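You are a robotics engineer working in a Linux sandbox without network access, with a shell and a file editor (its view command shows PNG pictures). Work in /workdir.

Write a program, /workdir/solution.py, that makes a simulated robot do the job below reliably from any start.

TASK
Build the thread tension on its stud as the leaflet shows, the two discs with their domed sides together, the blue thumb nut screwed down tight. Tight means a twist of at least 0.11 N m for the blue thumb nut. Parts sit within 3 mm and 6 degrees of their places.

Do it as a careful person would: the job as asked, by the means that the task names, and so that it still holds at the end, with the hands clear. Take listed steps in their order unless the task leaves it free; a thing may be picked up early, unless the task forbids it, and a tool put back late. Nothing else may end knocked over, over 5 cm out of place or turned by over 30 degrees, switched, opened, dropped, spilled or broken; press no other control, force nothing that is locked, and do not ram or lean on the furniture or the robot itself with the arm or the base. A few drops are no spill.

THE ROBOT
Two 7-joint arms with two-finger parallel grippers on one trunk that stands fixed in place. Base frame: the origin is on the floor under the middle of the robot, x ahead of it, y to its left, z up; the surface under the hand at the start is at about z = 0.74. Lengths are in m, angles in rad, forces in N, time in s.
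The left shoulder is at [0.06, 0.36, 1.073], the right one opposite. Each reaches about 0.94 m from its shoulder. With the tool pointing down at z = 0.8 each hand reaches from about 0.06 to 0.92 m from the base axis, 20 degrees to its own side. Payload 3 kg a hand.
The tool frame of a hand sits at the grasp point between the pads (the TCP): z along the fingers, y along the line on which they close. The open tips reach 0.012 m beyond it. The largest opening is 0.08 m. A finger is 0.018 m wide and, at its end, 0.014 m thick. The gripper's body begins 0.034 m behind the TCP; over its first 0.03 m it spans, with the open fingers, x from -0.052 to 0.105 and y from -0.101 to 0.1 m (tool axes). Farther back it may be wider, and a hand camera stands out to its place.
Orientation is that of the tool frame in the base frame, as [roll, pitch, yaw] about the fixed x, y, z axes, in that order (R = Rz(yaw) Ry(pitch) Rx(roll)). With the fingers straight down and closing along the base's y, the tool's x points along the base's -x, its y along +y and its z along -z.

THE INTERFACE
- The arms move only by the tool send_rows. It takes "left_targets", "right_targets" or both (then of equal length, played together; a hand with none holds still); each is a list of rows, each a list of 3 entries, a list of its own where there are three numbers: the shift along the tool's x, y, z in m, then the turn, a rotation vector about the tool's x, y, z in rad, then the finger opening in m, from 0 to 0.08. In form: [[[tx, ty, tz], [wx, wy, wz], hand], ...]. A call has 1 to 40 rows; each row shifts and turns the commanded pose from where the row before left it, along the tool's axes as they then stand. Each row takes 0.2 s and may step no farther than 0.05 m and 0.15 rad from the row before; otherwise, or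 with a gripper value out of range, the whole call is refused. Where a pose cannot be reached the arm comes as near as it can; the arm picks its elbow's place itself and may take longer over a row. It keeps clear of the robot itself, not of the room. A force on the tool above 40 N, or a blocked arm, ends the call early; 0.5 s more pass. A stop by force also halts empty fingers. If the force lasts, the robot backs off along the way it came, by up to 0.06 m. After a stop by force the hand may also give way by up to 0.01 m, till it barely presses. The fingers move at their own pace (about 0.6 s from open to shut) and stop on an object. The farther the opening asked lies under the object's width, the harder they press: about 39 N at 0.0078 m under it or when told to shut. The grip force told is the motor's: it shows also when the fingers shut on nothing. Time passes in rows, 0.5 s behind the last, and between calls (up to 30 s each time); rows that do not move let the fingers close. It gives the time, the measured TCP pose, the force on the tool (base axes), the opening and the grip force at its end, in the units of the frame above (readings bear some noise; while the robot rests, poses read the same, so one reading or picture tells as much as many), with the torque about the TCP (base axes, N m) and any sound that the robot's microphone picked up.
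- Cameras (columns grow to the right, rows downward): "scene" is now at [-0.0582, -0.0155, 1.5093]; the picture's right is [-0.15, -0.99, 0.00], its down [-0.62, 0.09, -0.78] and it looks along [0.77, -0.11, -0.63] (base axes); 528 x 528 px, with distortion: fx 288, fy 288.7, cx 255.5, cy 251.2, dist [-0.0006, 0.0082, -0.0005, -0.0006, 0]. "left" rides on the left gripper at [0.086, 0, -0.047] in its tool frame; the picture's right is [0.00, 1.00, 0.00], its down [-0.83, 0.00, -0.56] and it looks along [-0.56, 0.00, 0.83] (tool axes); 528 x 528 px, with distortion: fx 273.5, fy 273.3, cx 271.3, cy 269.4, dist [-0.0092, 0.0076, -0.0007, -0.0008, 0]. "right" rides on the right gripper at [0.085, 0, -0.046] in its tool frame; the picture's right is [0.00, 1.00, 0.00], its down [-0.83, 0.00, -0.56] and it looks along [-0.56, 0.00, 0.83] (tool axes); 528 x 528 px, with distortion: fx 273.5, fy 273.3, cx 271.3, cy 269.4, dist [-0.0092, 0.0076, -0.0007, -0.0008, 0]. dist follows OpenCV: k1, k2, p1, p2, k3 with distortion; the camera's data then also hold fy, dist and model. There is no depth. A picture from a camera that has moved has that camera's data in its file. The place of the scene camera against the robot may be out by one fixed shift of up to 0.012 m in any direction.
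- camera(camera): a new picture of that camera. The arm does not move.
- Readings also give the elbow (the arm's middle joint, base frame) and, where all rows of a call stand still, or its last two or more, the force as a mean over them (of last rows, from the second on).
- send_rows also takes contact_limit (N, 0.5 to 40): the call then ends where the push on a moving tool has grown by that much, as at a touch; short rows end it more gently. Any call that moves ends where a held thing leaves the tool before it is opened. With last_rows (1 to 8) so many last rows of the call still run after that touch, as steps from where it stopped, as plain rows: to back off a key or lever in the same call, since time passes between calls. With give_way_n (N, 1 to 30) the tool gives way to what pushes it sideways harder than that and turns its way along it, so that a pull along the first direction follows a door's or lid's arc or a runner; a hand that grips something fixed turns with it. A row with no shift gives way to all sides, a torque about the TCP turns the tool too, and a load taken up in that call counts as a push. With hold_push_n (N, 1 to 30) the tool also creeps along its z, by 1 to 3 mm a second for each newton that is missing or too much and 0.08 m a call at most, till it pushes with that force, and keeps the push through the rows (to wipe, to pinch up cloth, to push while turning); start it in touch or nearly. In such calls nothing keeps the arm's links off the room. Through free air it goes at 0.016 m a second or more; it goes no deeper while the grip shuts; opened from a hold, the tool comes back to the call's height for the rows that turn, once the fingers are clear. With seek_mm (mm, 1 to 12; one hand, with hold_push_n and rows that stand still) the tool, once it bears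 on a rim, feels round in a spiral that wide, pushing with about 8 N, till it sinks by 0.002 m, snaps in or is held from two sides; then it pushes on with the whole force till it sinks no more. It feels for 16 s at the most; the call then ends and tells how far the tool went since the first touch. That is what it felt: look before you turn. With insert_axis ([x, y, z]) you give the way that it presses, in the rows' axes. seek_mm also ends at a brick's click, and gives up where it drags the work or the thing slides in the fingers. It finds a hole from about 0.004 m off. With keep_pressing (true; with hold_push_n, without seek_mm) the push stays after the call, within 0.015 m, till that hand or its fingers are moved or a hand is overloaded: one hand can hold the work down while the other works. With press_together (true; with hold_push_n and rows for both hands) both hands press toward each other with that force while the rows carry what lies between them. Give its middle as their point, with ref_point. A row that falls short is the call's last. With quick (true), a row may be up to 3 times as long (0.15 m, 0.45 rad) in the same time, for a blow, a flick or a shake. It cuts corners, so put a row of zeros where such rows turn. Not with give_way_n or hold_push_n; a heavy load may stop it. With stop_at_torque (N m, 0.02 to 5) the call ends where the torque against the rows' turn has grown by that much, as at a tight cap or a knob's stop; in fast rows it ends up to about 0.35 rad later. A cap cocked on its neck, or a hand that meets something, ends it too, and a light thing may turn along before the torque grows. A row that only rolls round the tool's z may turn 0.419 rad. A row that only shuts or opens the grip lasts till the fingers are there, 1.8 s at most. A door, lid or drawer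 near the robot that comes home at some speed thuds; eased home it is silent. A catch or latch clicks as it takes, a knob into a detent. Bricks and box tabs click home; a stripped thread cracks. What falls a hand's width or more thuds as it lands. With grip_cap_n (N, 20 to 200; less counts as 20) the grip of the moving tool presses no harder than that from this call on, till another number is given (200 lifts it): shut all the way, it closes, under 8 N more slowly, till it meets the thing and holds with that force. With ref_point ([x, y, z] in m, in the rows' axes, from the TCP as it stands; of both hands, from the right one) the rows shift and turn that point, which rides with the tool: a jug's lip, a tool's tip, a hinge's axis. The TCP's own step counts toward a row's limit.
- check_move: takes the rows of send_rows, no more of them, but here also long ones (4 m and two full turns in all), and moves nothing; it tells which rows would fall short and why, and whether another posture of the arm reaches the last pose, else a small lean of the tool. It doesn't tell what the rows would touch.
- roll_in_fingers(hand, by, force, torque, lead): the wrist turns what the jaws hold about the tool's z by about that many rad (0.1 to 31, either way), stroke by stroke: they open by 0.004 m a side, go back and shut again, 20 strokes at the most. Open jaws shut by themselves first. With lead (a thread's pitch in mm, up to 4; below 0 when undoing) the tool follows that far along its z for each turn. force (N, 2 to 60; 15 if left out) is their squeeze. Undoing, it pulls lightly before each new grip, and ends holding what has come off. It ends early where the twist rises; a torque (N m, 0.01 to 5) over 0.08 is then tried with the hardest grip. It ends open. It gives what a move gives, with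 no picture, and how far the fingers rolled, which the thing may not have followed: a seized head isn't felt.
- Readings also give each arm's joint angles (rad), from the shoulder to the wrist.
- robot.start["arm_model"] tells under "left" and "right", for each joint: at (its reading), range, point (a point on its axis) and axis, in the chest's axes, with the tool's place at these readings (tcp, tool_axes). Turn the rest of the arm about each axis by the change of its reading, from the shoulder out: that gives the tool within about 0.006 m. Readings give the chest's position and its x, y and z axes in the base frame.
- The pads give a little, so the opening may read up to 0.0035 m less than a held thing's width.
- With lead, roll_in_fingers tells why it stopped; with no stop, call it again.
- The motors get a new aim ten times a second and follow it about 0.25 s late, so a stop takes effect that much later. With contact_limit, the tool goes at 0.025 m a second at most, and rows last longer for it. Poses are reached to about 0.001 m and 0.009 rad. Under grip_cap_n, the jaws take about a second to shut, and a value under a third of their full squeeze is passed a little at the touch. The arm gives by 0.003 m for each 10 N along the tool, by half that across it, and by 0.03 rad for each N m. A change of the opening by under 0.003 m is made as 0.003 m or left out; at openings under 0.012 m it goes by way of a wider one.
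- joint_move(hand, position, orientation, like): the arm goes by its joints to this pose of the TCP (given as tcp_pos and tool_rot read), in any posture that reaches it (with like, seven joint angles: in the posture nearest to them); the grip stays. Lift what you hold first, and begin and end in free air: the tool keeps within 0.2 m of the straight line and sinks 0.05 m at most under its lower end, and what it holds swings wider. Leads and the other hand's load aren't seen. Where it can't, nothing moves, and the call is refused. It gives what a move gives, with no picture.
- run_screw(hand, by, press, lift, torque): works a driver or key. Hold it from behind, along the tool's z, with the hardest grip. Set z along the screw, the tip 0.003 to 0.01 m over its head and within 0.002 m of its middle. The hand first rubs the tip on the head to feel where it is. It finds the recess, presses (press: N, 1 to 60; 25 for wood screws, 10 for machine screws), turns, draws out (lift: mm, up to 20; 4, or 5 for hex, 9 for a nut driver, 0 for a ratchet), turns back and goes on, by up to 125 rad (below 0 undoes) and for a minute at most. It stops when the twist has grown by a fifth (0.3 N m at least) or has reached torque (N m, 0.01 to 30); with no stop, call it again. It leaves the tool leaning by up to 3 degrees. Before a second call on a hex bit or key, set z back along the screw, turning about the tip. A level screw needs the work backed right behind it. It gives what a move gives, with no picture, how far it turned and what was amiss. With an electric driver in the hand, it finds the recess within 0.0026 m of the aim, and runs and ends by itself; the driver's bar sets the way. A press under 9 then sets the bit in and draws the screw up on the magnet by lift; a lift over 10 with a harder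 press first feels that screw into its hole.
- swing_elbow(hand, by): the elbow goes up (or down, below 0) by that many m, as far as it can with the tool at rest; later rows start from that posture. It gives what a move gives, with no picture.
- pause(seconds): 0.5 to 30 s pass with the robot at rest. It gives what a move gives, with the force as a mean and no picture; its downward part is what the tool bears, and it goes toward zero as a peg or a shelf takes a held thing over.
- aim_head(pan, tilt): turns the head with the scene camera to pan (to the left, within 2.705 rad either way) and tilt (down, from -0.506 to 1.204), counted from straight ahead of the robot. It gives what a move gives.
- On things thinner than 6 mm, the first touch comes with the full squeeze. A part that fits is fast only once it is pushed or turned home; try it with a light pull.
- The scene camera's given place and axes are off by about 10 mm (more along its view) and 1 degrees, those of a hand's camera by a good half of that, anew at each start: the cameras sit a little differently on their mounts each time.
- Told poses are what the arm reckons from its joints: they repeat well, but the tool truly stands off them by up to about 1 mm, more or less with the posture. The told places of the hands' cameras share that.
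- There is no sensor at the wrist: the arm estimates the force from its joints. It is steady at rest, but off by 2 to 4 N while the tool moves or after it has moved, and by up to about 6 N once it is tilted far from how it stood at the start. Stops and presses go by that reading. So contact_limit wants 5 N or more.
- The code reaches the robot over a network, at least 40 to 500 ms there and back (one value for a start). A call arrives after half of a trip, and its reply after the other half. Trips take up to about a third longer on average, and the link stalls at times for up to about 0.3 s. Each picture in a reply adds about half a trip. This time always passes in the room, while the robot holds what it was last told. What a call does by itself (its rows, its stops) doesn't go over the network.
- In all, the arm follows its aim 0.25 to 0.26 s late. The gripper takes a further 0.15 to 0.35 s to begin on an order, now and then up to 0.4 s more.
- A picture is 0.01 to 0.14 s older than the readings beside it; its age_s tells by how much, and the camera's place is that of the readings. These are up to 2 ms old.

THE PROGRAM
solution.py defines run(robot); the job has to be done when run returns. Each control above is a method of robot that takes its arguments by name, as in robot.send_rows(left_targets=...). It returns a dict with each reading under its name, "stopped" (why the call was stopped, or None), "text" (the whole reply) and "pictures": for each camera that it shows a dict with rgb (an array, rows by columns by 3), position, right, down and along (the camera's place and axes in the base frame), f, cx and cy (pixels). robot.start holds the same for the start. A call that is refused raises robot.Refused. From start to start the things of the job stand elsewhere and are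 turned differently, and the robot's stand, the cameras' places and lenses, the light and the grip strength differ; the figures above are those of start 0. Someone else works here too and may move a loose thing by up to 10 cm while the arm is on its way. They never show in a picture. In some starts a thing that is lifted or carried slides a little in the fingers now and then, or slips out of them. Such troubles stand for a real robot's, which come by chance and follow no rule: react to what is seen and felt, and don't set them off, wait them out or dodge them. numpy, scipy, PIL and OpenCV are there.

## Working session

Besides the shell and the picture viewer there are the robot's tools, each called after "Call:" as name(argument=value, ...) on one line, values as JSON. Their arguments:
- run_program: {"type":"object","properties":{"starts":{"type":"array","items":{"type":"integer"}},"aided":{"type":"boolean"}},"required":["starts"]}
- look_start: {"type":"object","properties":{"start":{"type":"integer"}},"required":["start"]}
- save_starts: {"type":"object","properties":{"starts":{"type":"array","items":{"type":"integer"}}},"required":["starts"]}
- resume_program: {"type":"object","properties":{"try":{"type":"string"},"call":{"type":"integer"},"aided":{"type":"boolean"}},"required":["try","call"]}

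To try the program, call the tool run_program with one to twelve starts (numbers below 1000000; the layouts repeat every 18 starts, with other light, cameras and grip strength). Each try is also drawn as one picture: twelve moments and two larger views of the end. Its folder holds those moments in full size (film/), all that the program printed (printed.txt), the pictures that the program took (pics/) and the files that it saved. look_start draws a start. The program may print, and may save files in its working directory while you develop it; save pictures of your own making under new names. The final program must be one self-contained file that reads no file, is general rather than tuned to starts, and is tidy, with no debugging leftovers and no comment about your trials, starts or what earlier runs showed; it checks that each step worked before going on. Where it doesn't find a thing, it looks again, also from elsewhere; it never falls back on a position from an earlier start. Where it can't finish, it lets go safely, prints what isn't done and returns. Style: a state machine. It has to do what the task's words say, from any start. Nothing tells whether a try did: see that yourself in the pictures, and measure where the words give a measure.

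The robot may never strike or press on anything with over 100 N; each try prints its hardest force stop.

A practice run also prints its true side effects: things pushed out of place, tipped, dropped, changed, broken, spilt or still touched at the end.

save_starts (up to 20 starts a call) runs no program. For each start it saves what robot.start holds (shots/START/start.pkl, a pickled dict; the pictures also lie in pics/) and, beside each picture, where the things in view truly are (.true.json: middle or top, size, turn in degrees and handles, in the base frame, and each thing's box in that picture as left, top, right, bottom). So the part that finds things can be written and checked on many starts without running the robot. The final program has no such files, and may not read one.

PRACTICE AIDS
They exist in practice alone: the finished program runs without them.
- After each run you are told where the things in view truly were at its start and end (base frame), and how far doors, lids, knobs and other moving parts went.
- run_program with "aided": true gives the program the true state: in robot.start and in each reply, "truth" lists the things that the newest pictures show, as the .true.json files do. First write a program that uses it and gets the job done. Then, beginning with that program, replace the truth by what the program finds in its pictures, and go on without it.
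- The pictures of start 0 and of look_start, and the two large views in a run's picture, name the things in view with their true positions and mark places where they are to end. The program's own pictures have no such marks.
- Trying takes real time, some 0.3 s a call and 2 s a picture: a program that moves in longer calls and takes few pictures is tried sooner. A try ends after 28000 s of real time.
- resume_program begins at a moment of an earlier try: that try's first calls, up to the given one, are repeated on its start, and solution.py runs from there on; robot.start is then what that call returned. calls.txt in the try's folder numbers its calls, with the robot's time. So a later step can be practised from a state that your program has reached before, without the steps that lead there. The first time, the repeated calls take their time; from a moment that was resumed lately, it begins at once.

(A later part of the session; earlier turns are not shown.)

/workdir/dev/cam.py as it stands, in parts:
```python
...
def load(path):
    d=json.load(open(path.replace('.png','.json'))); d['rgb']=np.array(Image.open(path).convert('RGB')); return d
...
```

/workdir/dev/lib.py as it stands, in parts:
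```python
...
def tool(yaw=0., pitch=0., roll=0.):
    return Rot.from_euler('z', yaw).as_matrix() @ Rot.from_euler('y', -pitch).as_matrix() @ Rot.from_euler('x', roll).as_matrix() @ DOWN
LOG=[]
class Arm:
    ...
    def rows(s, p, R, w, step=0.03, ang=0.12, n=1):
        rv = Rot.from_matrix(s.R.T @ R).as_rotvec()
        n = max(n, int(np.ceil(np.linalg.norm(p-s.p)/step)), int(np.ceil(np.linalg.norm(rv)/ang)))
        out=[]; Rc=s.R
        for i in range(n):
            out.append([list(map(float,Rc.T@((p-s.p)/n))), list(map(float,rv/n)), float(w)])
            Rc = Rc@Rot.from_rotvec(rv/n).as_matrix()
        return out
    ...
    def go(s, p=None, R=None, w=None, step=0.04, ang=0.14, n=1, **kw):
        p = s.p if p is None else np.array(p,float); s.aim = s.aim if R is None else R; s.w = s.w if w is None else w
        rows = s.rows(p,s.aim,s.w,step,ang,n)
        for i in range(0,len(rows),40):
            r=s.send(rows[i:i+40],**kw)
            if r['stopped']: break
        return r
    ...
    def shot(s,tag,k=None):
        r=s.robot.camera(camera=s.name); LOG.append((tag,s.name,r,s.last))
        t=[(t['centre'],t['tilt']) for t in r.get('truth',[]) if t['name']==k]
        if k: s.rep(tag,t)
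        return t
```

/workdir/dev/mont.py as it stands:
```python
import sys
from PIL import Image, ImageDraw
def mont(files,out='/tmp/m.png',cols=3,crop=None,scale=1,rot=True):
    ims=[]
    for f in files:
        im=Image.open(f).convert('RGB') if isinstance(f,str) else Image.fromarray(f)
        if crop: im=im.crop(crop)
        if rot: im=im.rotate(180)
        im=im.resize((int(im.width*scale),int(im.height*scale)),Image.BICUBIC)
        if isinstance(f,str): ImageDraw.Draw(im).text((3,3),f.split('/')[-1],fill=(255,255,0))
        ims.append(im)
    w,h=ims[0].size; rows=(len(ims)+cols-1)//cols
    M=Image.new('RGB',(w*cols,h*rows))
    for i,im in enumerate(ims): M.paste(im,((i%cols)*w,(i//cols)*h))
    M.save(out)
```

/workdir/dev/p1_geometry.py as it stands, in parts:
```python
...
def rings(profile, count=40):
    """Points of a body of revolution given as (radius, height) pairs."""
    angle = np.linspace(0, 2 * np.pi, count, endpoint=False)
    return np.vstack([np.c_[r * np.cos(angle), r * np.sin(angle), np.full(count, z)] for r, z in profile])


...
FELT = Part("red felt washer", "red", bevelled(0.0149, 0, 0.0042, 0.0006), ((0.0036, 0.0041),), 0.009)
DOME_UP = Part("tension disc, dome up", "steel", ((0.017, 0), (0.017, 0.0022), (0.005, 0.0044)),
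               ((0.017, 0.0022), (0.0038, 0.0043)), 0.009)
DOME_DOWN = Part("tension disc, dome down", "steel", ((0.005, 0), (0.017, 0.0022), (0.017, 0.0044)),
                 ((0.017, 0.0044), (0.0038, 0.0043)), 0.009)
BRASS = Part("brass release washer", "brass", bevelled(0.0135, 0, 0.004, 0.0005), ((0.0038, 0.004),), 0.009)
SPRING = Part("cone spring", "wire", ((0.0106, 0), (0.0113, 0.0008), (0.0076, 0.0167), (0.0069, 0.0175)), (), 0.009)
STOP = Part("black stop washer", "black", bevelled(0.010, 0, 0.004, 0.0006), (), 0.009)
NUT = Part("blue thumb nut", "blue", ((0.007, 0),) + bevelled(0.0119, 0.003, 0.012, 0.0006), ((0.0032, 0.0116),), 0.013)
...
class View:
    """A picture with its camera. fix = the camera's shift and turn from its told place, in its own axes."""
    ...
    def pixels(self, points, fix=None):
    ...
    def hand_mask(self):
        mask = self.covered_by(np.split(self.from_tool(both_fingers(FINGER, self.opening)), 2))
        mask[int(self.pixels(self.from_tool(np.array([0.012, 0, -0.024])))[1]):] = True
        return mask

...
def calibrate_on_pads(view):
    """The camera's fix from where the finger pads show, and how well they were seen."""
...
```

View /tmp/m.png

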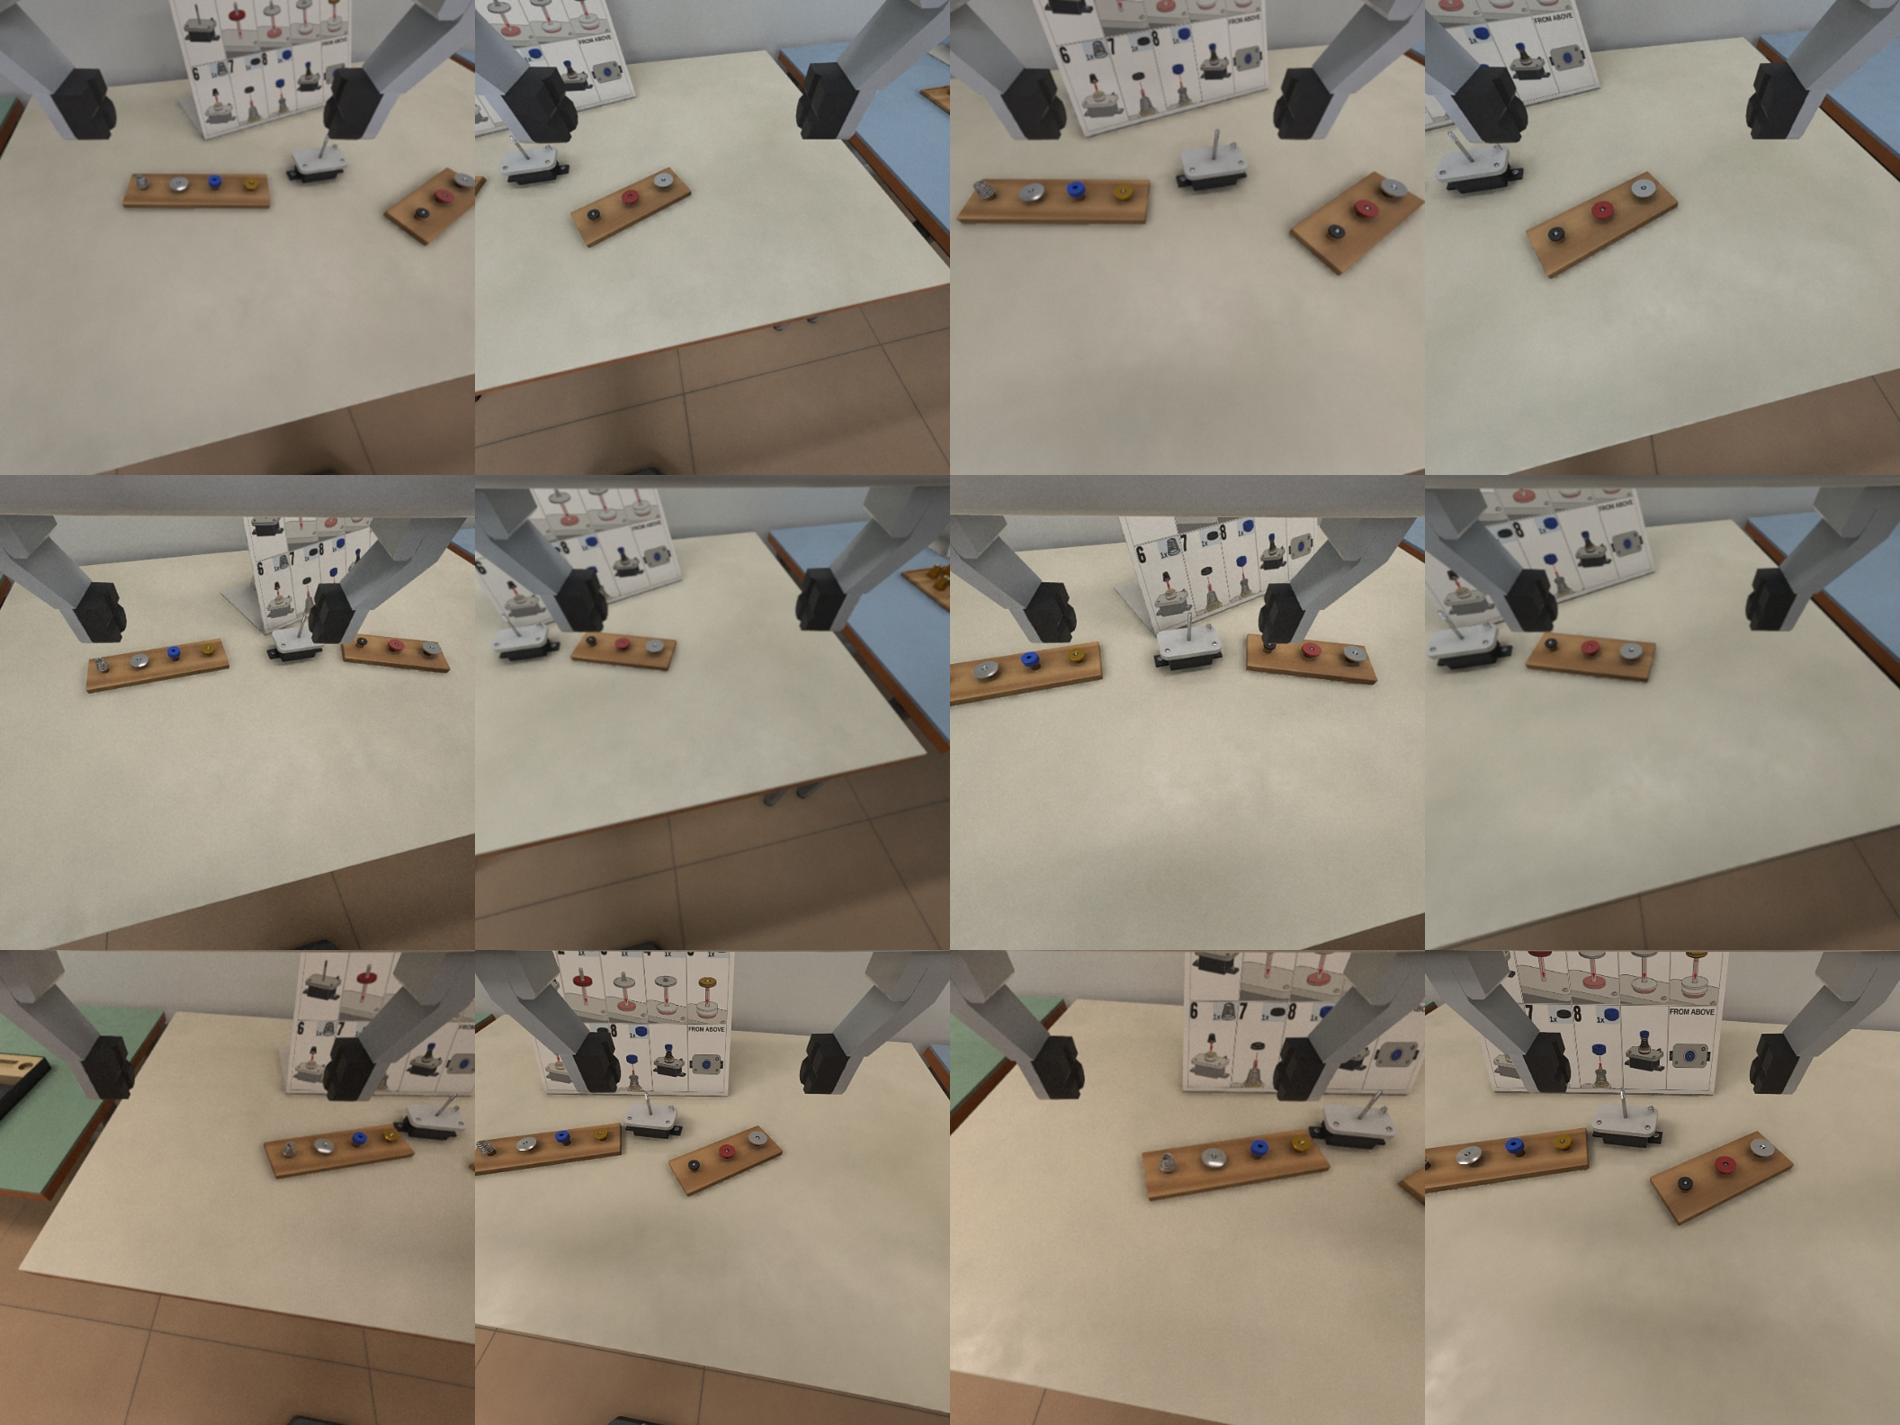

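```bash
cd /workdir/dev && cat > e8.py <<'EOF'
def run(robot):
    L=Arm(robot,'left'); R=Arm(robot,'right'); L.aim=tool(0); R.aim=tool(0)
    L.go([0.62,0.22,1.04]); R.go([0.62,-0.18,1.04]); L.shot('s'); R.shot('s')
    tr={}
    for e in LOG:
        for t in e[2].get('truth',[]): tr[(t['name'],t['tilt'])]=t
    for t in robot.start['truth']: tr.setdefault((t['name'],t['tilt']),t)
    for A,names in ((L,[('cone spring',0),('tension disc',0),('blue thumb nut',0),('brass release washer',0)]),(R,[('tension disc',180),('red felt washer',0),('black stop washer',0)])):
        A.go([0.5,A.p[1],1.04],w=0.05)
        A.go([0.48,A.p[1],0.88])
        for k in names:
            if k not in tr: continue
            c=np.array(tr[k]['centre'])
            sh=np.array([0.06,0.36 if A is L else -0.36])
            p=c[:2]-[0.02,0]
            d=np.linalg.norm(p-sh)
            if d>0.78: p=sh+(p-sh)*0.78/d
            A.go([p[0],p[1],0.85]); A.shot('c:'+k[0])
        A.go([0.45,0.4 if A is L else -0.4,0.9])
    pickle.dump((robot.start,LOG,tr),open('log.pkl','wb'))
EOF
cat lib.py e8.py > ../solution.py
```

```text
(no output)
```

Call:
run_program(starts=[20,21,22,24,25,27,28,29,30,31,33,35], aided=true)

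```text
start 20: the program crashed; ended at 0 s after 1 calls; force stops 0; side effects: none; picture: runs/010_start20/film.png
truly, at the start (base frame, m): red felt washer middle [0.639, -0.244, 0.764], turned -82.0 degrees; tension disc middle [0.634, 0.211, 0.764], turned -82.0 degrees; tension disc middle [0.648, -0.309, 0.764], turned -82.0 degrees; brass release washer middle [0.652, 0.08, 0.764], turned -82.0 degrees; cone spring middle [0.625, 0.276, 0.771], turned -82.0 degrees; black stop washer middle [0.629, -0.178, 0.764], turned -82.0 degrees; blue thumb nut middle [0.643, 0.146, 0.768], turned -82.0 degrees; short peg board middle [0.639, -0.244, 0.753], turned -82.0 degrees; long peg board middle [0.639, 0.178, 0.753], turned -82.0 degrees
truly, at the end (base frame, m): red felt washer middle [0.639, -0.244, 0.764], turned -82.0 degrees; tension disc middle [0.634, 0.211, 0.764], turned -82.0 degrees; tension disc middle [0.648, -0.309, 0.764], turned -82.0 degrees; brass release washer middle [0.652, 0.08, 0.764], turned -82.0 degrees; cone spring middle [0.625, 0.276, 0.771], turned -82.0 degrees; black stop washer middle [0.629, -0.178, 0.764], turned -82.0 degrees; blue thumb nut middle [0.643, 0.146, 0.768], turned -82.0 degrees; short peg board middle [0.639, -0.244, 0.753], turned -82.0 degrees; long peg board middle [0.639, 0.178, 0.753], turned -82.0 degrees
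Traceback (most recent call last):
  File "solution.py", line 52, in run
    L.go([0.62,0.22,1.04]); R.go([0.62,-0.18,1.04]); L.shot('s'); R.shot('s')
    ~~~~^^^^^^^^^^^^^^^^^^
  File "solution.py", line 31, in go
    r=s.send(rows[i:i+40],**kw)
  File "solution.py", line 24, in send
    r=s.take(s.robot.send_rows(**{s.name+'_targets': rows}, **kw))
             ~~~~~~~~~~~~~~~~~^^^^^^^^^^^^^^^^^^^^^^^^^^^^^^^^^^^
Refused: 0.0801 is not a number from 0 to 0.08

start 21: the program crashed; ended at 0 s after 1 calls; force stops 0; side effects: none; picture: runs/010_start21/film.png
truly, at the start (base frame, m): red felt washer middle [0.558, -0.084, 0.764], turned -66.0 degrees; tension disc middle [0.543, 0.254, 0.764], turned -109.0 degrees; tension disc middle [0.584, -0.144, 0.764], turned -66.0 degrees; brass release washer middle [0.499, 0.13, 0.764], turned -109.0 degrees; cone spring middle [0.564, 0.317, 0.771], turned -109.0 degrees; black stop washer middle [0.531, -0.024, 0.764], turned -66.0 degrees; blue thumb nut middle [0.521, 0.192, 0.768], turned -109.0 degrees; short peg board middle [0.558, -0.084, 0.753], turned -66.0 degrees; long peg board middle [0.532, 0.223, 0.753], turned -109.0 degrees
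truly, at the end (base frame, m): red felt washer middle [0.558, -0.084, 0.764], turned -66.0 degrees; tension disc middle [0.543, 0.254, 0.764], turned -109.0 degrees; tension disc middle [0.584, -0.144, 0.764], turned -66.0 degrees; brass release washer middle [0.499, 0.13, 0.764], turned -109.0 degrees; cone spring middle [0.564, 0.317, 0.771], turned -109.0 degrees; black stop washer middle [0.531, -0.024, 0.764], turned -66.0 degrees; blue thumb nut middle [0.521, 0.192, 0.768], turned -109.0 degrees; short peg board middle [0.558, -0.084, 0.753], turned -66.0 degrees; long peg board middle [0.532, 0.223, 0.753], turned -109.0 degrees
Traceback (most recent call last):
  File "solution.py", line 52, in run
    L.go([0.62,0.22,1.04]); R.go([0.62,-0.18,1.04]); L.shot('s'); R.shot('s')
    ~~~~^^^^^^^^^^^^^^^^^^
  File "solution.py", line 31, in go
    r=s.send(rows[i:i+40],**kw)
  File "solution.py", line 24, in send
    r=s.take(s.robot.send_rows(**{s.name+'_targets': rows}, **kw))
             ~~~~~~~~~~~~~~~~~^^^^^^^^^^^^^^^^^^^^^^^^^^^^^^^^^^^
Refused: 0.0801 is not a number from 0 to 0.08

start 22: the program ran to its end; ended at 30 s after 24 calls; force stops 0; side effects: none; picture: runs/010_start22/film.png
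truly, at the start (base frame, m): red felt washer middle [0.603, -0.196, 0.764], turned -90.0 degrees; tension disc middle [0.66, 0.201, 0.764], turned -122.0 degrees; tension disc middle [0.603, -0.262, 0.764], turned -90.0 degrees; brass release washer middle [0.59, 0.09, 0.764], turned -122.0 degrees; cone spring middle [0.696, 0.257, 0.771], turned -122.0 degrees; black stop washer middle [0.602, -0.13, 0.764], turned -90.0 degrees; blue thumb nut middle [0.625, 0.145, 0.768], turned -122.0 degrees; short peg board middle [0.603, -0.196, 0.753], turned -90.0 degrees; long peg board middle [0.643, 0.173, 0.753], turned -122.0 degrees; leaflet middle [0.886, -0.177, 0.873], turned -94.0 degrees
truly, at the end (base frame, m): red felt washer middle [0.603, -0.196, 0.764], turned -90.0 degrees; tension disc middle [0.66, 0.201, 0.764], turned -122.0 degrees; tension disc middle [0.603, -0.262, 0.764], turned -90.0 degrees; brass release washer middle [0.59, 0.09, 0.764], turned -122.0 degrees; cone spring middle [0.696, 0.257, 0.771], turned -122.0 degrees; black stop washer middle [0.602, -0.13, 0.764], turned -90.0 degrees; blue thumb nut middle [0.625, 0.145, 0.768], turned -122.0 degrees; short peg board middle [0.603, -0.196, 0.753], turned -90.0 degrees; long peg board middle [0.643, 0.173, 0.753], turned -122.0 degrees

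start 24: the program ran to its end; ended at 25 s after 24 calls; force stops 0; side effects: none; picture: runs/010_start24/film.png
truly, at the start (base frame, m): red felt washer middle [0.702, -0.216, 0.764], turned -60.0 degrees; tension disc middle [0.645, 0.311, 0.764], turned -80.0 degrees; tension disc middle [0.735, -0.273, 0.764], turned -60.0 degrees; brass release washer middle [0.669, 0.181, 0.764], turned -80.0 degrees; cone spring middle [0.633, 0.376, 0.771], turned -80.0 degrees; black stop washer middle [0.668, -0.159, 0.764], turned -60.0 degrees; blue thumb nut middle [0.657, 0.246, 0.768], turned -80.0 degrees; short peg board middle [0.702, -0.216, 0.753], turned -60.0 degrees; long peg board middle [0.651, 0.279, 0.753], turned -80.0 degrees
truly, at the end (base frame, m): red felt washer middle [0.702, -0.216, 0.764], turned -60.0 degrees; tension disc middle [0.645, 0.311, 0.764], turned -80.0 degrees; tension disc middle [0.735, -0.273, 0.764], turned -60.0 degrees; brass release washer middle [0.669, 0.181, 0.764], turned -80.0 degrees; cone spring middle [0.633, 0.376, 0.771], turned -80.0 degrees; black stop washer middle [0.668, -0.159, 0.764], turned -60.0 degrees; blue thumb nut middle [0.657, 0.246, 0.768], turned -80.0 degrees; long peg board middle [0.651, 0.279, 0.753], turned -80.0 degrees; short peg board middle [0.702, -0.216, 0.753], turned -60.0 degrees

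start 25: the program ran to its end; ended at 25 s after 24 calls; force stops 0; side effects: none; picture: runs/010_start25/film.png
truly, at the start (base frame, m): red felt washer middle [0.775, -0.127, 0.764], turned -92.0 degrees; tension disc middle [0.688, 0.252, 0.764], turned -114.0 degrees; tension disc middle [0.773, -0.193, 0.764], turned -92.0 degrees; brass release washer middle [0.635, 0.131, 0.764], turned -114.0 degrees; cone spring middle [0.714, 0.312, 0.771], turned -114.0 degrees; black stop washer middle [0.778, -0.062, 0.764], turned -92.0 degrees; blue thumb nut middle [0.661, 0.191, 0.768], turned -114.0 degrees; long peg board middle [0.675, 0.221, 0.753], turned -114.0 degrees; short peg board middle [0.775, -0.127, 0.753], turned -92.0 degrees
truly, at the end (base frame, m): red felt washer middle [0.775, -0.127, 0.764], turned -92.0 degrees; tension disc middle [0.688, 0.252, 0.764], turned -114.0 degrees; tension disc middle [0.773, -0.193, 0.764], turned -92.0 degrees; brass release washer middle [0.635, 0.131, 0.764], turned -114.0 degrees; cone spring middle [0.714, 0.312, 0.771], turned -114.0 degrees; black stop washer middle [0.778, -0.062, 0.764], turned -92.0 degrees; blue thumb nut middle [0.661, 0.191, 0.768], turned -114.0 degrees; long peg board middle [0.675, 0.221, 0.753], turned -114.0 degrees; short peg board middle [0.775, -0.127, 0.753], turned -92.0 degrees

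start 27: the program ran to its end; ended at 29 s after 24 calls; force stops 0; side effects: none; picture: runs/010_start27/film.png
truly, at the start (base frame, m): red felt washer middle [0.695, -0.13, 0.764], turned -99.0 degrees; tension disc middle [0.652, 0.22, 0.764], turned -100.0 degrees; tension disc middle [0.684, -0.195, 0.764], turned -99.0 degrees; brass release washer middle [0.628, 0.09, 0.764], turned -100.0 degrees; cone spring middle [0.664, 0.285, 0.771], turned -100.0 degrees; black stop washer middle [0.705, -0.065, 0.764], turned -99.0 degrees; blue thumb nut middle [0.64, 0.155, 0.768], turned -100.0 degrees; long peg board middle [0.646, 0.187, 0.753], turned -100.0 degrees; short peg board middle [0.695, -0.13, 0.753], turned -99.0 degrees; leaflet middle [0.898, 0.181, 0.873], turned -77.0 degrees
truly, at the end (base frame, m): red felt washer middle [0.695, -0.13, 0.764], turned -99.0 degrees; tension disc middle [0.652, 0.22, 0.764], turned -100.0 degrees; tension disc middle [0.684, -0.195, 0.764], turned -99.0 degrees; brass release washer middle [0.628, 0.09, 0.764], turned -100.0 degrees; cone spring middle [0.664, 0.285, 0.771], turned -100.0 degrees; black stop washer middle [0.705, -0.065, 0.764], turned -99.0 degrees; blue thumb nut middle [0.64, 0.155, 0.768], turned -100.0 degrees; long peg board middle [0.646, 0.187, 0.753], turned -100.0 degrees; short peg board middle [0.695, -0.13, 0.753], turned -99.0 degrees

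start 28: the program ran to its end; ended at 26 s after 24 calls; force stops 0; side effects: none; picture: runs/010_start28/film.png
truly, at the start (base frame, m): red felt washer middle [0.792, -0.057, 0.764], turned -99.0 degrees; tension disc middle [0.748, 0.445, 0.764], turned -76.0 degrees; tension disc middle [0.782, -0.122, 0.764], turned -99.0 degrees; brass release washer middle [0.779, 0.316, 0.764], turned -76.0 degrees; cone spring middle [0.732, 0.509, 0.771], turned -76.0 degrees; black stop washer middle [0.802, 0.008, 0.764], turned -99.0 degrees; blue thumb nut middle [0.763, 0.381, 0.768], turned -76.0 degrees; short peg board middle [0.792, -0.057, 0.753], turned -99.0 degrees; long peg board middle [0.756, 0.413, 0.753], turned -76.0 degrees
truly, at the end (base frame, m): red felt washer middle [0.792, -0.057, 0.764], turned -99.0 degrees; tension disc middle [0.748, 0.445, 0.764], turned -76.0 degrees; tension disc middle [0.782, -0.122, 0.764], turned -99.0 degrees; brass release washer middle [0.779, 0.316, 0.764], turned -76.0 degrees; blue thumb nut middle [0.763, 0.381, 0.768], turned -76.0 degrees; long peg board middle [0.756, 0.413, 0.753], turned -76.0 degrees

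start 29: the program crashed; ended at 0 s after 1 calls; force stops 0; side effects: none; picture: runs/010_start29/film.png
truly, at the start (base frame, m): red felt washer middle [0.579, -0.275, 0.764], turned -93.0 degrees; tension disc middle [0.504, 0.116, 0.764], turned -63.0 degrees; tension disc middle [0.576, -0.341, 0.764], turned -93.0 degrees; brass release washer middle [0.564, -0.002, 0.764], turned -63.0 degrees; cone spring middle [0.474, 0.175, 0.771], turned -63.0 degrees; black stop washer middle [0.582, -0.209, 0.764], turned -93.0 degrees; blue thumb nut middle [0.534, 0.057, 0.768], turned -63.0 degrees; long peg board middle [0.519, 0.086, 0.753], turned -63.0 degrees; short peg board middle [0.579, -0.275, 0.753], turned -93.0 degrees; leaflet middle [0.814, -0.037, 0.873], turned -103.0 degrees
truly, at the end (base frame, m): red felt washer middle [0.579, -0.275, 0.764], turned -93.0 degrees; tension disc middle [0.504, 0.116, 0.764], turned -63.0 degrees; tension disc middle [0.576, -0.341, 0.764], turned -93.0 degrees; brass release washer middle [0.564, -0.002, 0.764], turned -63.0 degrees; cone spring middle [0.474, 0.175, 0.771], turned -63.0 degrees; black stop washer middle [0.582, -0.209, 0.764], turned -93.0 degrees; blue thumb nut middle [0.534, 0.057, 0.768], turned -63.0 degrees; long peg board middle [0.519, 0.086, 0.753], turned -63.0 degrees; short peg board middle [0.579, -0.275, 0.753], turned -93.0 degrees; leaflet middle [0.814, -0.037, 0.873], turned -103.0 degrees
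Traceback (most recent call last):
  File "solution.py", line 52, in run
    L.go([0.62,0.22,1.04]); R.go([0.62,-0.18,1.04]); L.shot('s'); R.shot('s')
    ~~~~^^^^^^^^^^^^^^^^^^
  File "solution.py", line 31, in go
    r=s.send(rows[i:i+40],**kw)
  File "solution.py", line 24, in send
    r=s.take(s.robot.send_rows(**{s.name+'_targets': rows}, **kw))
             ~~~~~~~~~~~~~~~~~^^^^^^^^^^^^^^^^^^^^^^^^^^^^^^^^^^^
Refused: 0.0801 is not a number from 0 to 0.08

start 30: the program ran to its end; ended at 29 s after 24 calls; force stops 0; side effects: none; picture: runs/010_start30/film.png
truly, at the start (base frame, m): red felt washer middle [0.719, -0.017, 0.764], turned -85.0 degrees; tension disc middle [0.64, 0.449, 0.764], turned -113.0 degrees; tension disc middle [0.724, -0.082, 0.764], turned -85.0 degrees; brass release washer middle [0.589, 0.328, 0.764], turned -113.0 degrees; cone spring middle [0.666, 0.51, 0.771], turned -113.0 degrees; black stop washer middle [0.713, 0.049, 0.764], turned -85.0 degrees; blue thumb nut middle [0.614, 0.388, 0.768], turned -113.0 degrees; long peg board middle [0.627, 0.419, 0.753], turned -113.0 degrees
truly, at the end (base frame, m): red felt washer middle [0.719, -0.017, 0.764], turned -85.0 degrees; tension disc middle [0.64, 0.449, 0.764], turned -113.0 degrees; tension disc middle [0.724, -0.082, 0.764], turned -85.0 degrees; brass release washer middle [0.589, 0.328, 0.764], turned -113.0 degrees; cone spring middle [0.666, 0.51, 0.771], turned -113.0 degrees; blue thumb nut middle [0.614, 0.388, 0.768], turned -113.0 degrees; long peg board middle [0.627, 0.419, 0.753], turned -113.0 degrees

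start 31: the program ran to its end; ended at 25 s after 24 calls; force stops 0; side effects: none; picture: runs/010_start31/film.png
truly, at the start (base frame, m): red felt washer middle [0.656, -0.157, 0.764], turned -92.0 degrees; tension disc middle [0.594, 0.198, 0.764], turned -97.0 degrees; tension disc middle [0.654, -0.223, 0.764], turned -92.0 degrees; brass release washer middle [0.579, 0.067, 0.764], turned -97.0 degrees; cone spring middle [0.602, 0.264, 0.771], turned -97.0 degrees; black stop washer middle [0.659, -0.091, 0.764], turned -92.0 degrees; blue thumb nut middle [0.587, 0.132, 0.768], turned -97.0 degrees; long peg board middle [0.59, 0.165, 0.753], turned -97.0 degrees; short peg board middle [0.656, -0.157, 0.753], turned -92.0 degrees
truly, at the end (base frame, m): red felt washer middle [0.656, -0.157, 0.764], turned -92.0 degrees; tension disc middle [0.594, 0.198, 0.764], turned -97.0 degrees; tension disc middle [0.654, -0.223, 0.764], turned -92.0 degrees; brass release washer middle [0.579, 0.067, 0.764], turned -97.0 degrees; black stop washer middle [0.659, -0.091, 0.764], turned -92.0 degrees; blue thumb nut middle [0.587, 0.132, 0.768], turned -97.0 degrees; long peg board middle [0.59, 0.165, 0.753], turned -97.0 degrees; short peg board middle [0.656, -0.157, 0.753], turned -92.0 degrees

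start 33: the program ran to its end; ended at 27 s after 24 calls; force stops 0; side effects: none; picture: runs/010_start33/film.png
truly, at the start (base frame, m): red felt washer middle [0.695, -0.26, 0.764], turned -100.0 degrees; tension disc middle [0.685, 0.19, 0.764], turned -104.0 degrees; tension disc middle [0.684, -0.326, 0.764], turned -100.0 degrees; brass release washer middle [0.652, 0.062, 0.764], turned -104.0 degrees; cone spring middle [0.701, 0.254, 0.771], turned -104.0 degrees; black stop washer middle [0.706, -0.195, 0.764], turned -100.0 degrees; blue thumb nut middle [0.668, 0.126, 0.768], turned -104.0 degrees; long peg board middle [0.677, 0.158, 0.753], turned -104.0 degrees; short peg board middle [0.695, -0.26, 0.753], turned -100.0 degrees
truly, at the end (base frame, m): red felt washer middle [0.695, -0.26, 0.764], turned -100.0 degrees; tension disc middle [0.685, 0.19, 0.764], turned -104.0 degrees; tension disc middle [0.684, -0.326, 0.764], turned -100.0 degrees; brass release washer middle [0.652, 0.062, 0.764], turned -104.0 degrees; cone spring middle [0.701, 0.254, 0.771], turned -104.0 degrees; black stop washer middle [0.706, -0.195, 0.764], turned -100.0 degrees; blue thumb nut middle [0.668, 0.126, 0.768], turned -104.0 degrees; short peg board middle [0.695, -0.26, 0.753], turned -100.0 degrees; long peg board middle [0.677, 0.158, 0.753], turned -104.0 degrees

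start 35: the program crashed; ended at 0 s after 1 calls; force stops 0; side effects: none; picture: runs/010_start35/film.png
truly, at the start (base frame, m): red felt washer middle [0.7, -0.254, 0.764], turned -61.0 degrees; tension disc middle [0.714, 0.112, 0.764], turned -78.0 degrees; tension disc middle [0.732, -0.312, 0.764], turned -61.0 degrees; brass release washer middle [0.741, -0.018, 0.764], turned -78.0 degrees; cone spring middle [0.701, 0.176, 0.771], turned -78.0 degrees; black stop washer middle [0.668, -0.196, 0.764], turned -61.0 degrees; blue thumb nut middle [0.727, 0.047, 0.768], turned -78.0 degrees; long peg board middle [0.721, 0.079, 0.753], turned -78.0 degrees; short peg board middle [0.7, -0.254, 0.753], turned -61.0 degrees
truly, at the end (base frame, m): red felt washer middle [0.7, -0.254, 0.764], turned -61.0 degrees; tension disc middle [0.714, 0.112, 0.764], turned -78.0 degrees; tension disc middle [0.732, -0.312, 0.764], turned -61.0 degrees; brass release washer middle [0.741, -0.018, 0.764], turned -78.0 degrees; cone spring middle [0.701, 0.176, 0.771], turned -78.0 degrees; black stop washer middle [0.668, -0.196, 0.764], turned -61.0 degrees; blue thumb nut middle [0.727, 0.047, 0.768], turned -78.0 degrees; long peg board middle [0.721, 0.079, 0.753], turned -78.0 degrees; short peg board middle [0.7, -0.254, 0.753], turned -61.0 degrees
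Traceback (most recent call last):
  File "solution.py", line 52, in run
    L.go([0.62,0.22,1.04]); R.go([0.62,-0.18,1.04]); L.shot('s'); R.shot('s')
    ~~~~^^^^^^^^^^^^^^^^^^
  File "solution.py", line 31, in go
    r=s.send(rows[i:i+40],**kw)
  File "solution.py", line 24, in send
    r=s.take(s.robot.send_rows(**{s.name+'_targets': rows}, **kw))
             ~~~~~~~~~~~~~~~~~^^^^^^^^^^^^^^^^^^^^^^^^^^^^^^^^^^^
Refused: 0.0801 is not a number from 0 to 0.08
```

```bash
ls /workdir/runs
```

```text
002_start0
003_start0
004_start0
005_start1
005_start10
005_start12
005_start17
005_start5
005_start8
006_start0
007_start0
008_start0
009_start0
010_start20
010_start21
010_start22
010_start24
010_start25
010_start27
010_start28
010_start29
010_start30
010_start31
010_start33
010_start35
```

```bash
cd /workdir/dev && python3 -c "
from mont import mont
import pickle
ims=[]
for s in (25,28,30):
    st,L,tr=pickle.load(open(f'../runs/010_start{s}/log.pkl','rb'))
    for tag,h,r,last in L[:8]:
        ims.append(r['pictures'][h]['rgb'])
mont(ims,'/tmp/m.png',6,scale=0.62)
"
```

```text
(no output)
```

View /tmp/m.png

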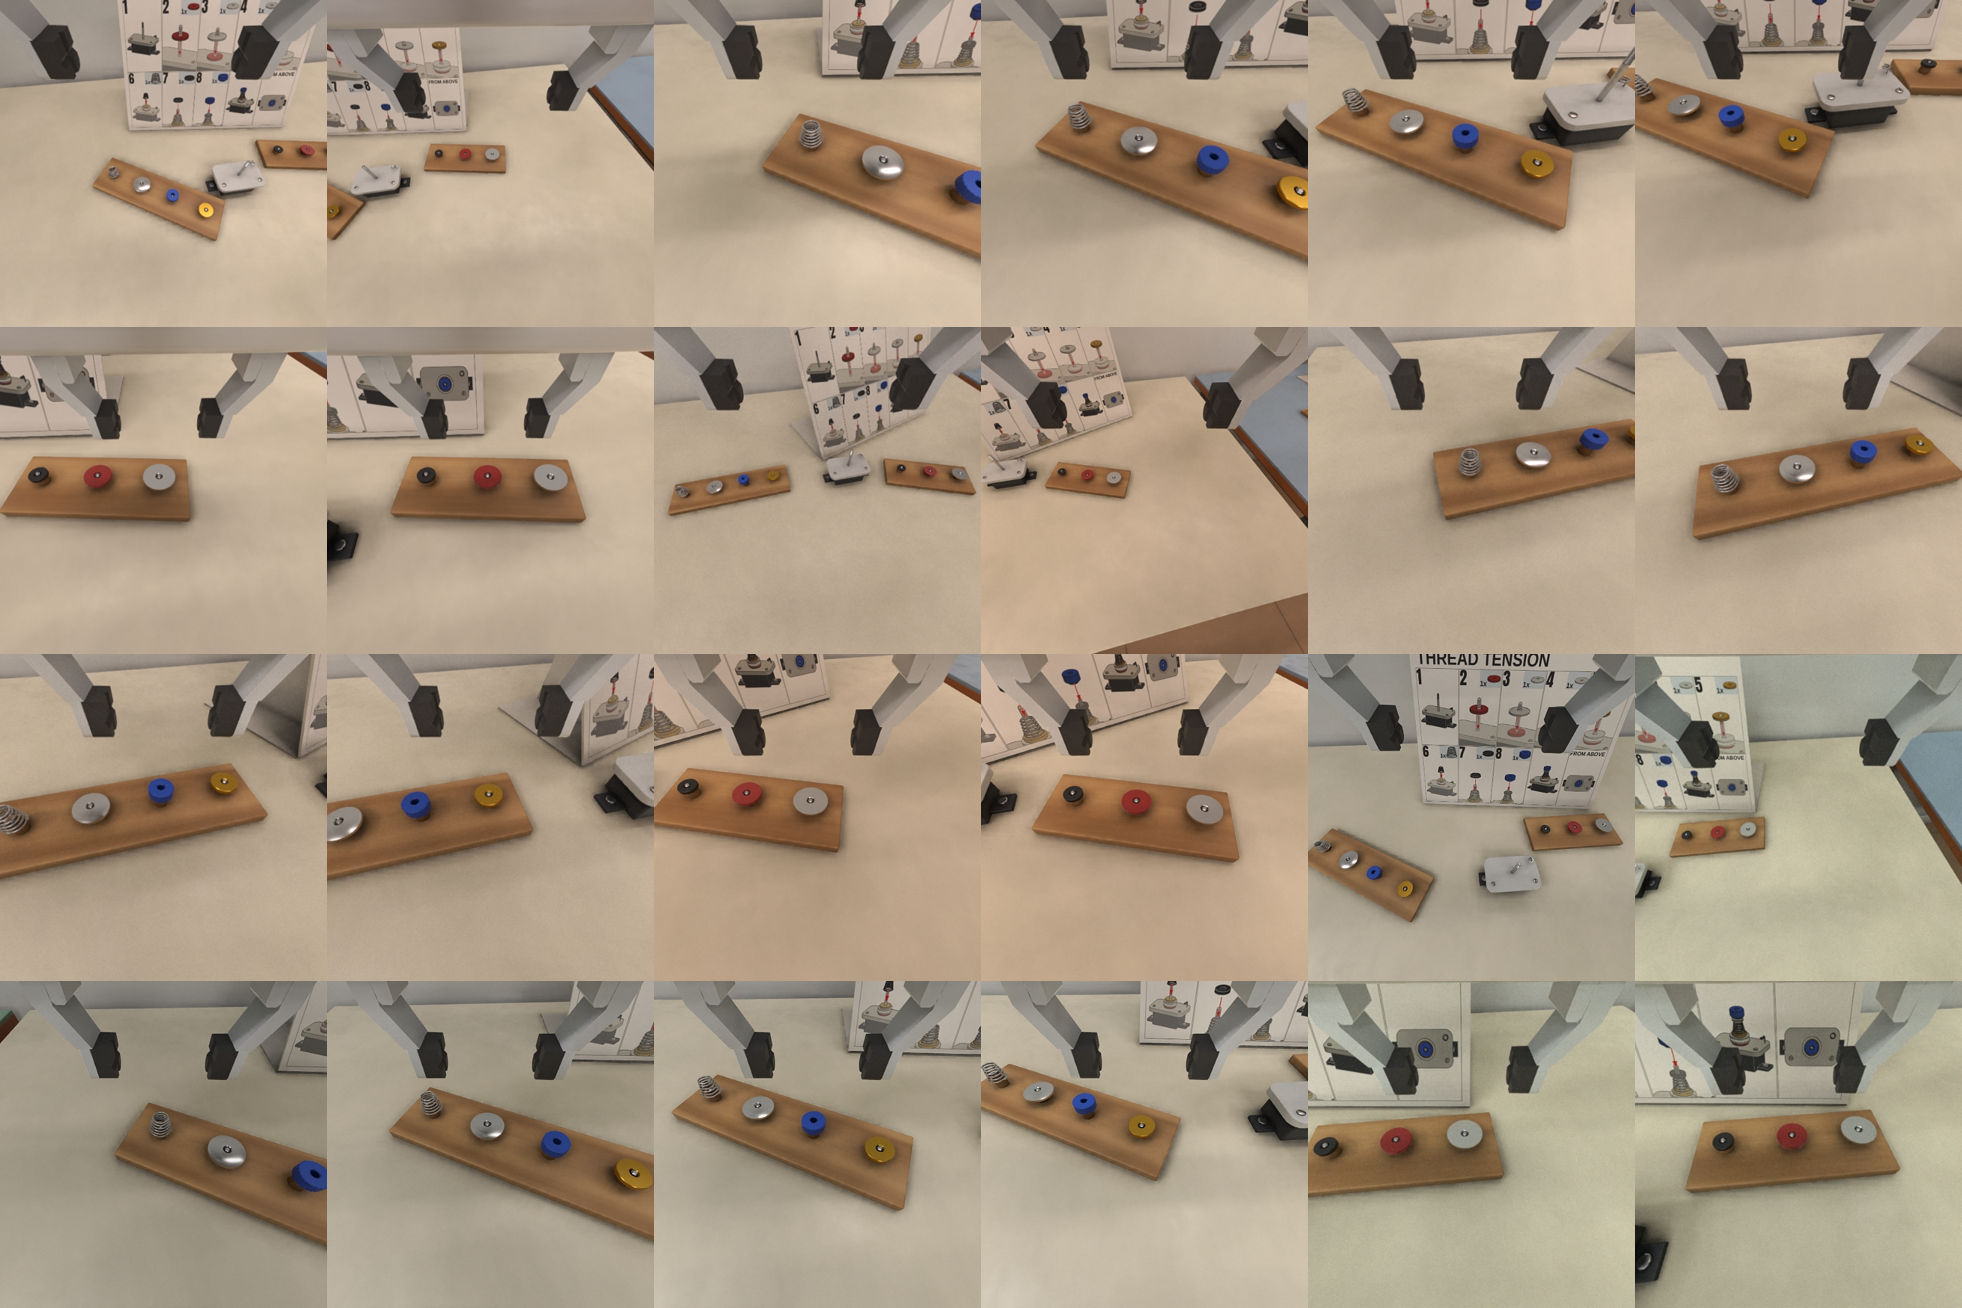

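```bash
cd /workdir/dev && cat > data.py <<'EOF'
from p1_geometry import *
import pickle,json,glob,os
np.set_printoptions(precision=2,suppress=True,linewidth=170)
NAMES={('red felt washer',0):FELT,('tension disc',0):DOME_UP,('tension disc',180):DOME_DOWN,('brass release washer',0):BRASS,('cone spring',0):SPRING,('black stop washer',0):STOP,('blue thumb nut',0):NUT}
def mount_of(d,h):
    v=View(d['pictures'][h]); Rt=Rotation.from_euler('xyz',d[h+'_tool_rot']).as_matrix(); return Rt.T@v.told_axes, Rt.T@(v.told_place-d[h+'_tcp_pos'])
def build():
    out=[]; layouts={}
    for s in range(18):
        tr={}
        for f in glob.glob(f'../shots/{s}/pics/*.true.json'):
            for t in json.load(open(f))['things']: tr[(t['name'],t['tilt'])]=t
        layouts[s]=tr
    def add(s,start,entries):
        cal={}
        for h in('left','right'):
            m=mount_of(start,h); v=View(start['pictures'][h],mount=m); cal[h]=(calibrate_on_pads(v)[0],m)
            out.append(dict(s=s,tag='start',h=h,pic=start['pictures'][h],fix=cal[h][0],mount=m,w=0.08))
        for tag,h,r,last in entries:
            out.append(dict(s=s,tag=tag,h=h,pic=r['pictures'][h],fix=cal[h][0],mount=cal[h][1],w=last[h+'_width']))
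    for s in range(18):
        f=f'../runs/005_start{s}/log.pkl'
        add(s,pickle.load(open(f'../shots/{s}/start.pkl','rb')),pickle.load(open(f,'rb')) if os.path.exists(f) else [])
    for f in sorted(glob.glob('../runs/01[01]_start*/log.pkl')):
        s=int(f.split('start')[1].split('/')[0]); st,L,tr=pickle.load(open(f,'rb')); add(s,st,L)
        for k,t in tr.items(): layouts[s%18].setdefault(k,t)
    pickle.dump((out,layouts),open('/tmp/data.pkl','wb'))
def load():
    if not os.path.exists('/tmp/data.pkl'): build()
    return pickle.load(open('/tmp/data.pkl','rb'))
def view(e): return View(e['pic'],e['fix'],e['mount'],e['w'])
def truth(layouts,s): return {NAMES[k]:np.array(t['centre'])-[0,0,NAMES[k].height/2] for k,t in layouts[s%18].items() if k in NAMES}
if __name__=='__main__':
    build(); D,lay=load(); print(len(D),[len(truth(lay,s)) for s in range(18)])
EOF
python3 data.py && cat > st.py <<'EOF'
from data import *
from collections import defaultdict
D,lay=load(); S=defaultdict(list)
def feats(rgb):
    L=np.log(rgb+6.); return np.stack([L[...,1],L[...,0]-L[...,1],L[...,1]-L[...,2]],-1)
for e in D:
    v=view(e); F=feats(v.soft)
    g=np.stack(np.meshgrid(np.arange(.35,.85,.005),np.arange(-.5,.55,.005),[.74]),-1).reshape(-1,3); px=v.pixels(g).round().astype(int)
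    px=px[((px>=0)&(px<528)).all(1)]; px=px[~v.hand_mask[px[:,1],px[:,0]]]
    tab=np.median(F[px[:,1],px[:,0]],0); F=F-tab
    S['table'].append(tab)
    for p,c in truth(lay,e['s']).items():
        pts=rings([(p.radius*k,p.height*(0.6 if p is SPRING else 1)) for k in ((.1,.3,.5) if p is SPRING else (.5,.6,.7))],16)+c
        px=v.pixels(pts).round().astype(int)
        if not((px>=0)&(px<528)).all() or v.hand_mask[px[:,1],px[:,0]].any(): continue
        S[p.name].append(np.median(F[px[:,1],px[:,0]],0))
        px=v.pixels(rings([(0.028,-0.012)],32)+c).round().astype(int).clip(0,527)
        S['wood'].append(np.median(F[px[:,1],px[:,0]],0))
for k,a in S.items():
    a=np.array(a); a3=np.percentile(a,[2,15,50,85,98],axis=0).T
    print(f'{k:26s}',len(a),*a3)
EOF
python3 st.py
```

```text
148 [7, 7, 7, 7, 7, 7, 7, 7, 7, 7, 7, 7, 7, 7, 7, 7, 7, 7]
table                      148 [4.95 5.02 5.11 5.2  5.27] [0.02 0.04 0.08 0.1  0.14] [0.06 0.1  0.14 0.16 0.19]
tension disc, dome up      78 [-0.34 -0.29 -0.23 -0.15 -0.07] [-0.05 -0.04 -0.04 -0.03 -0.03] [-0.1  -0.1  -0.09 -0.08 -0.07]
wood                       596 [-0.6  -0.52 -0.47 -0.4  -0.34] [0.2  0.21 0.22 0.23 0.25] [0.2  0.22 0.24 0.26 0.27]
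brass release washer       89 [-0.64 -0.58 -0.47 -0.31  0.17] [0.14 0.21 0.22 0.23 0.23] [0.63 0.79 0.88 0.95 0.97]
cone spring                69 [-0.86 -0.7  -0.51 -0.42 -0.34] [-0.01  0.01  0.02  0.08  0.11] [-0.09 -0.07 -0.05  0.01  0.06]
black stop washer          98 [-1.32 -1.24 -1.17 -1.02 -0.7 ] [-0.03 -0.02  0.01  0.09  0.16] [-0.12 -0.11 -0.08  0.01  0.13]
blue thumb nut             86 [-0.91 -0.85 -0.8  -0.71 -0.61] [-0.49 -0.46 -0.42 -0.32 -0.21] [-0.84 -0.83 -0.8  -0.73 -0.67]
red felt washer            91 [-1.39 -1.26 -1.11 -0.93 -0.76] [0.48 0.61 0.8  0.92 0.99] [-0.08 -0.07 -0.06 -0.04 -0.  ]
tension disc, dome down    85 [-0.35 -0.28 -0.2  -0.14  0.29] [-0.07 -0.05 -0.04 -0.03 -0.03] [-0.11 -0.1  -0.09 -0.09 -0.08]
```

```bash
cd /workdir/dev && cat > p2_try.py <<'EOF'
from data import *
def ramp(v,a,b): return np.clip((v-a)/(b-a),0,1)
def shades(v):
    L=np.log(v.soft+6); F=np.stack([L[...,1],L[...,0]-L[...,1],L[...,1]-L[...,2]],-1)
    g=np.stack(np.meshgrid(np.arange(.35,.85,.005),np.arange(-.5,.55,.005),[.74]),-1).reshape(-1,3); px=v.pixels(g).round().astype(int)
    px=px[((px>=0)&(px<528)).all(1)]; px=px[~v.hand_mask[px[:,1],px[:,0]]]
    return F-np.median(F[px[:,1],px[:,0]],0)
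def ortho(v,img,z,res=.002):
    X,Y=np.meshgrid(np.arange(1.05,.35,-res),np.arange(.65,-.55,-res),indexing='ij')
    px=v.pixels(np.stack([X,Y,np.full_like(X,z)],-1)).astype(np.float32)
    return cv2.remap(img,px,None,cv2.INTER_LINEAR)
if __name__=='__main__':
    D,lay=load(); rows=[]
    for e in [e for e in D if e['tag']=='s' and e['h']=='left'][:8]:
        v=view(e); F=shades(v); F[v.hand_mask]=0
        o=ortho(v,v.rgb,.74); f=ortho(v,F,.74)
        g=lambda x,k:np.repeat(np.clip(128+x*k,0,255).astype(np.uint8)[...,None],3,2)
        rows.append(np.hstack([o,g(f[...,1]+f[...,2],600),g(f[...,0],150)])[:, :][:330])
    cv2.imwrite('/tmp/m.png',cv2.resize(np.vstack(rows[:6])[...,::-1],None,fx=.9,fy=.9))
EOF
python3 p2_try.py
```

```text
(no output)
```

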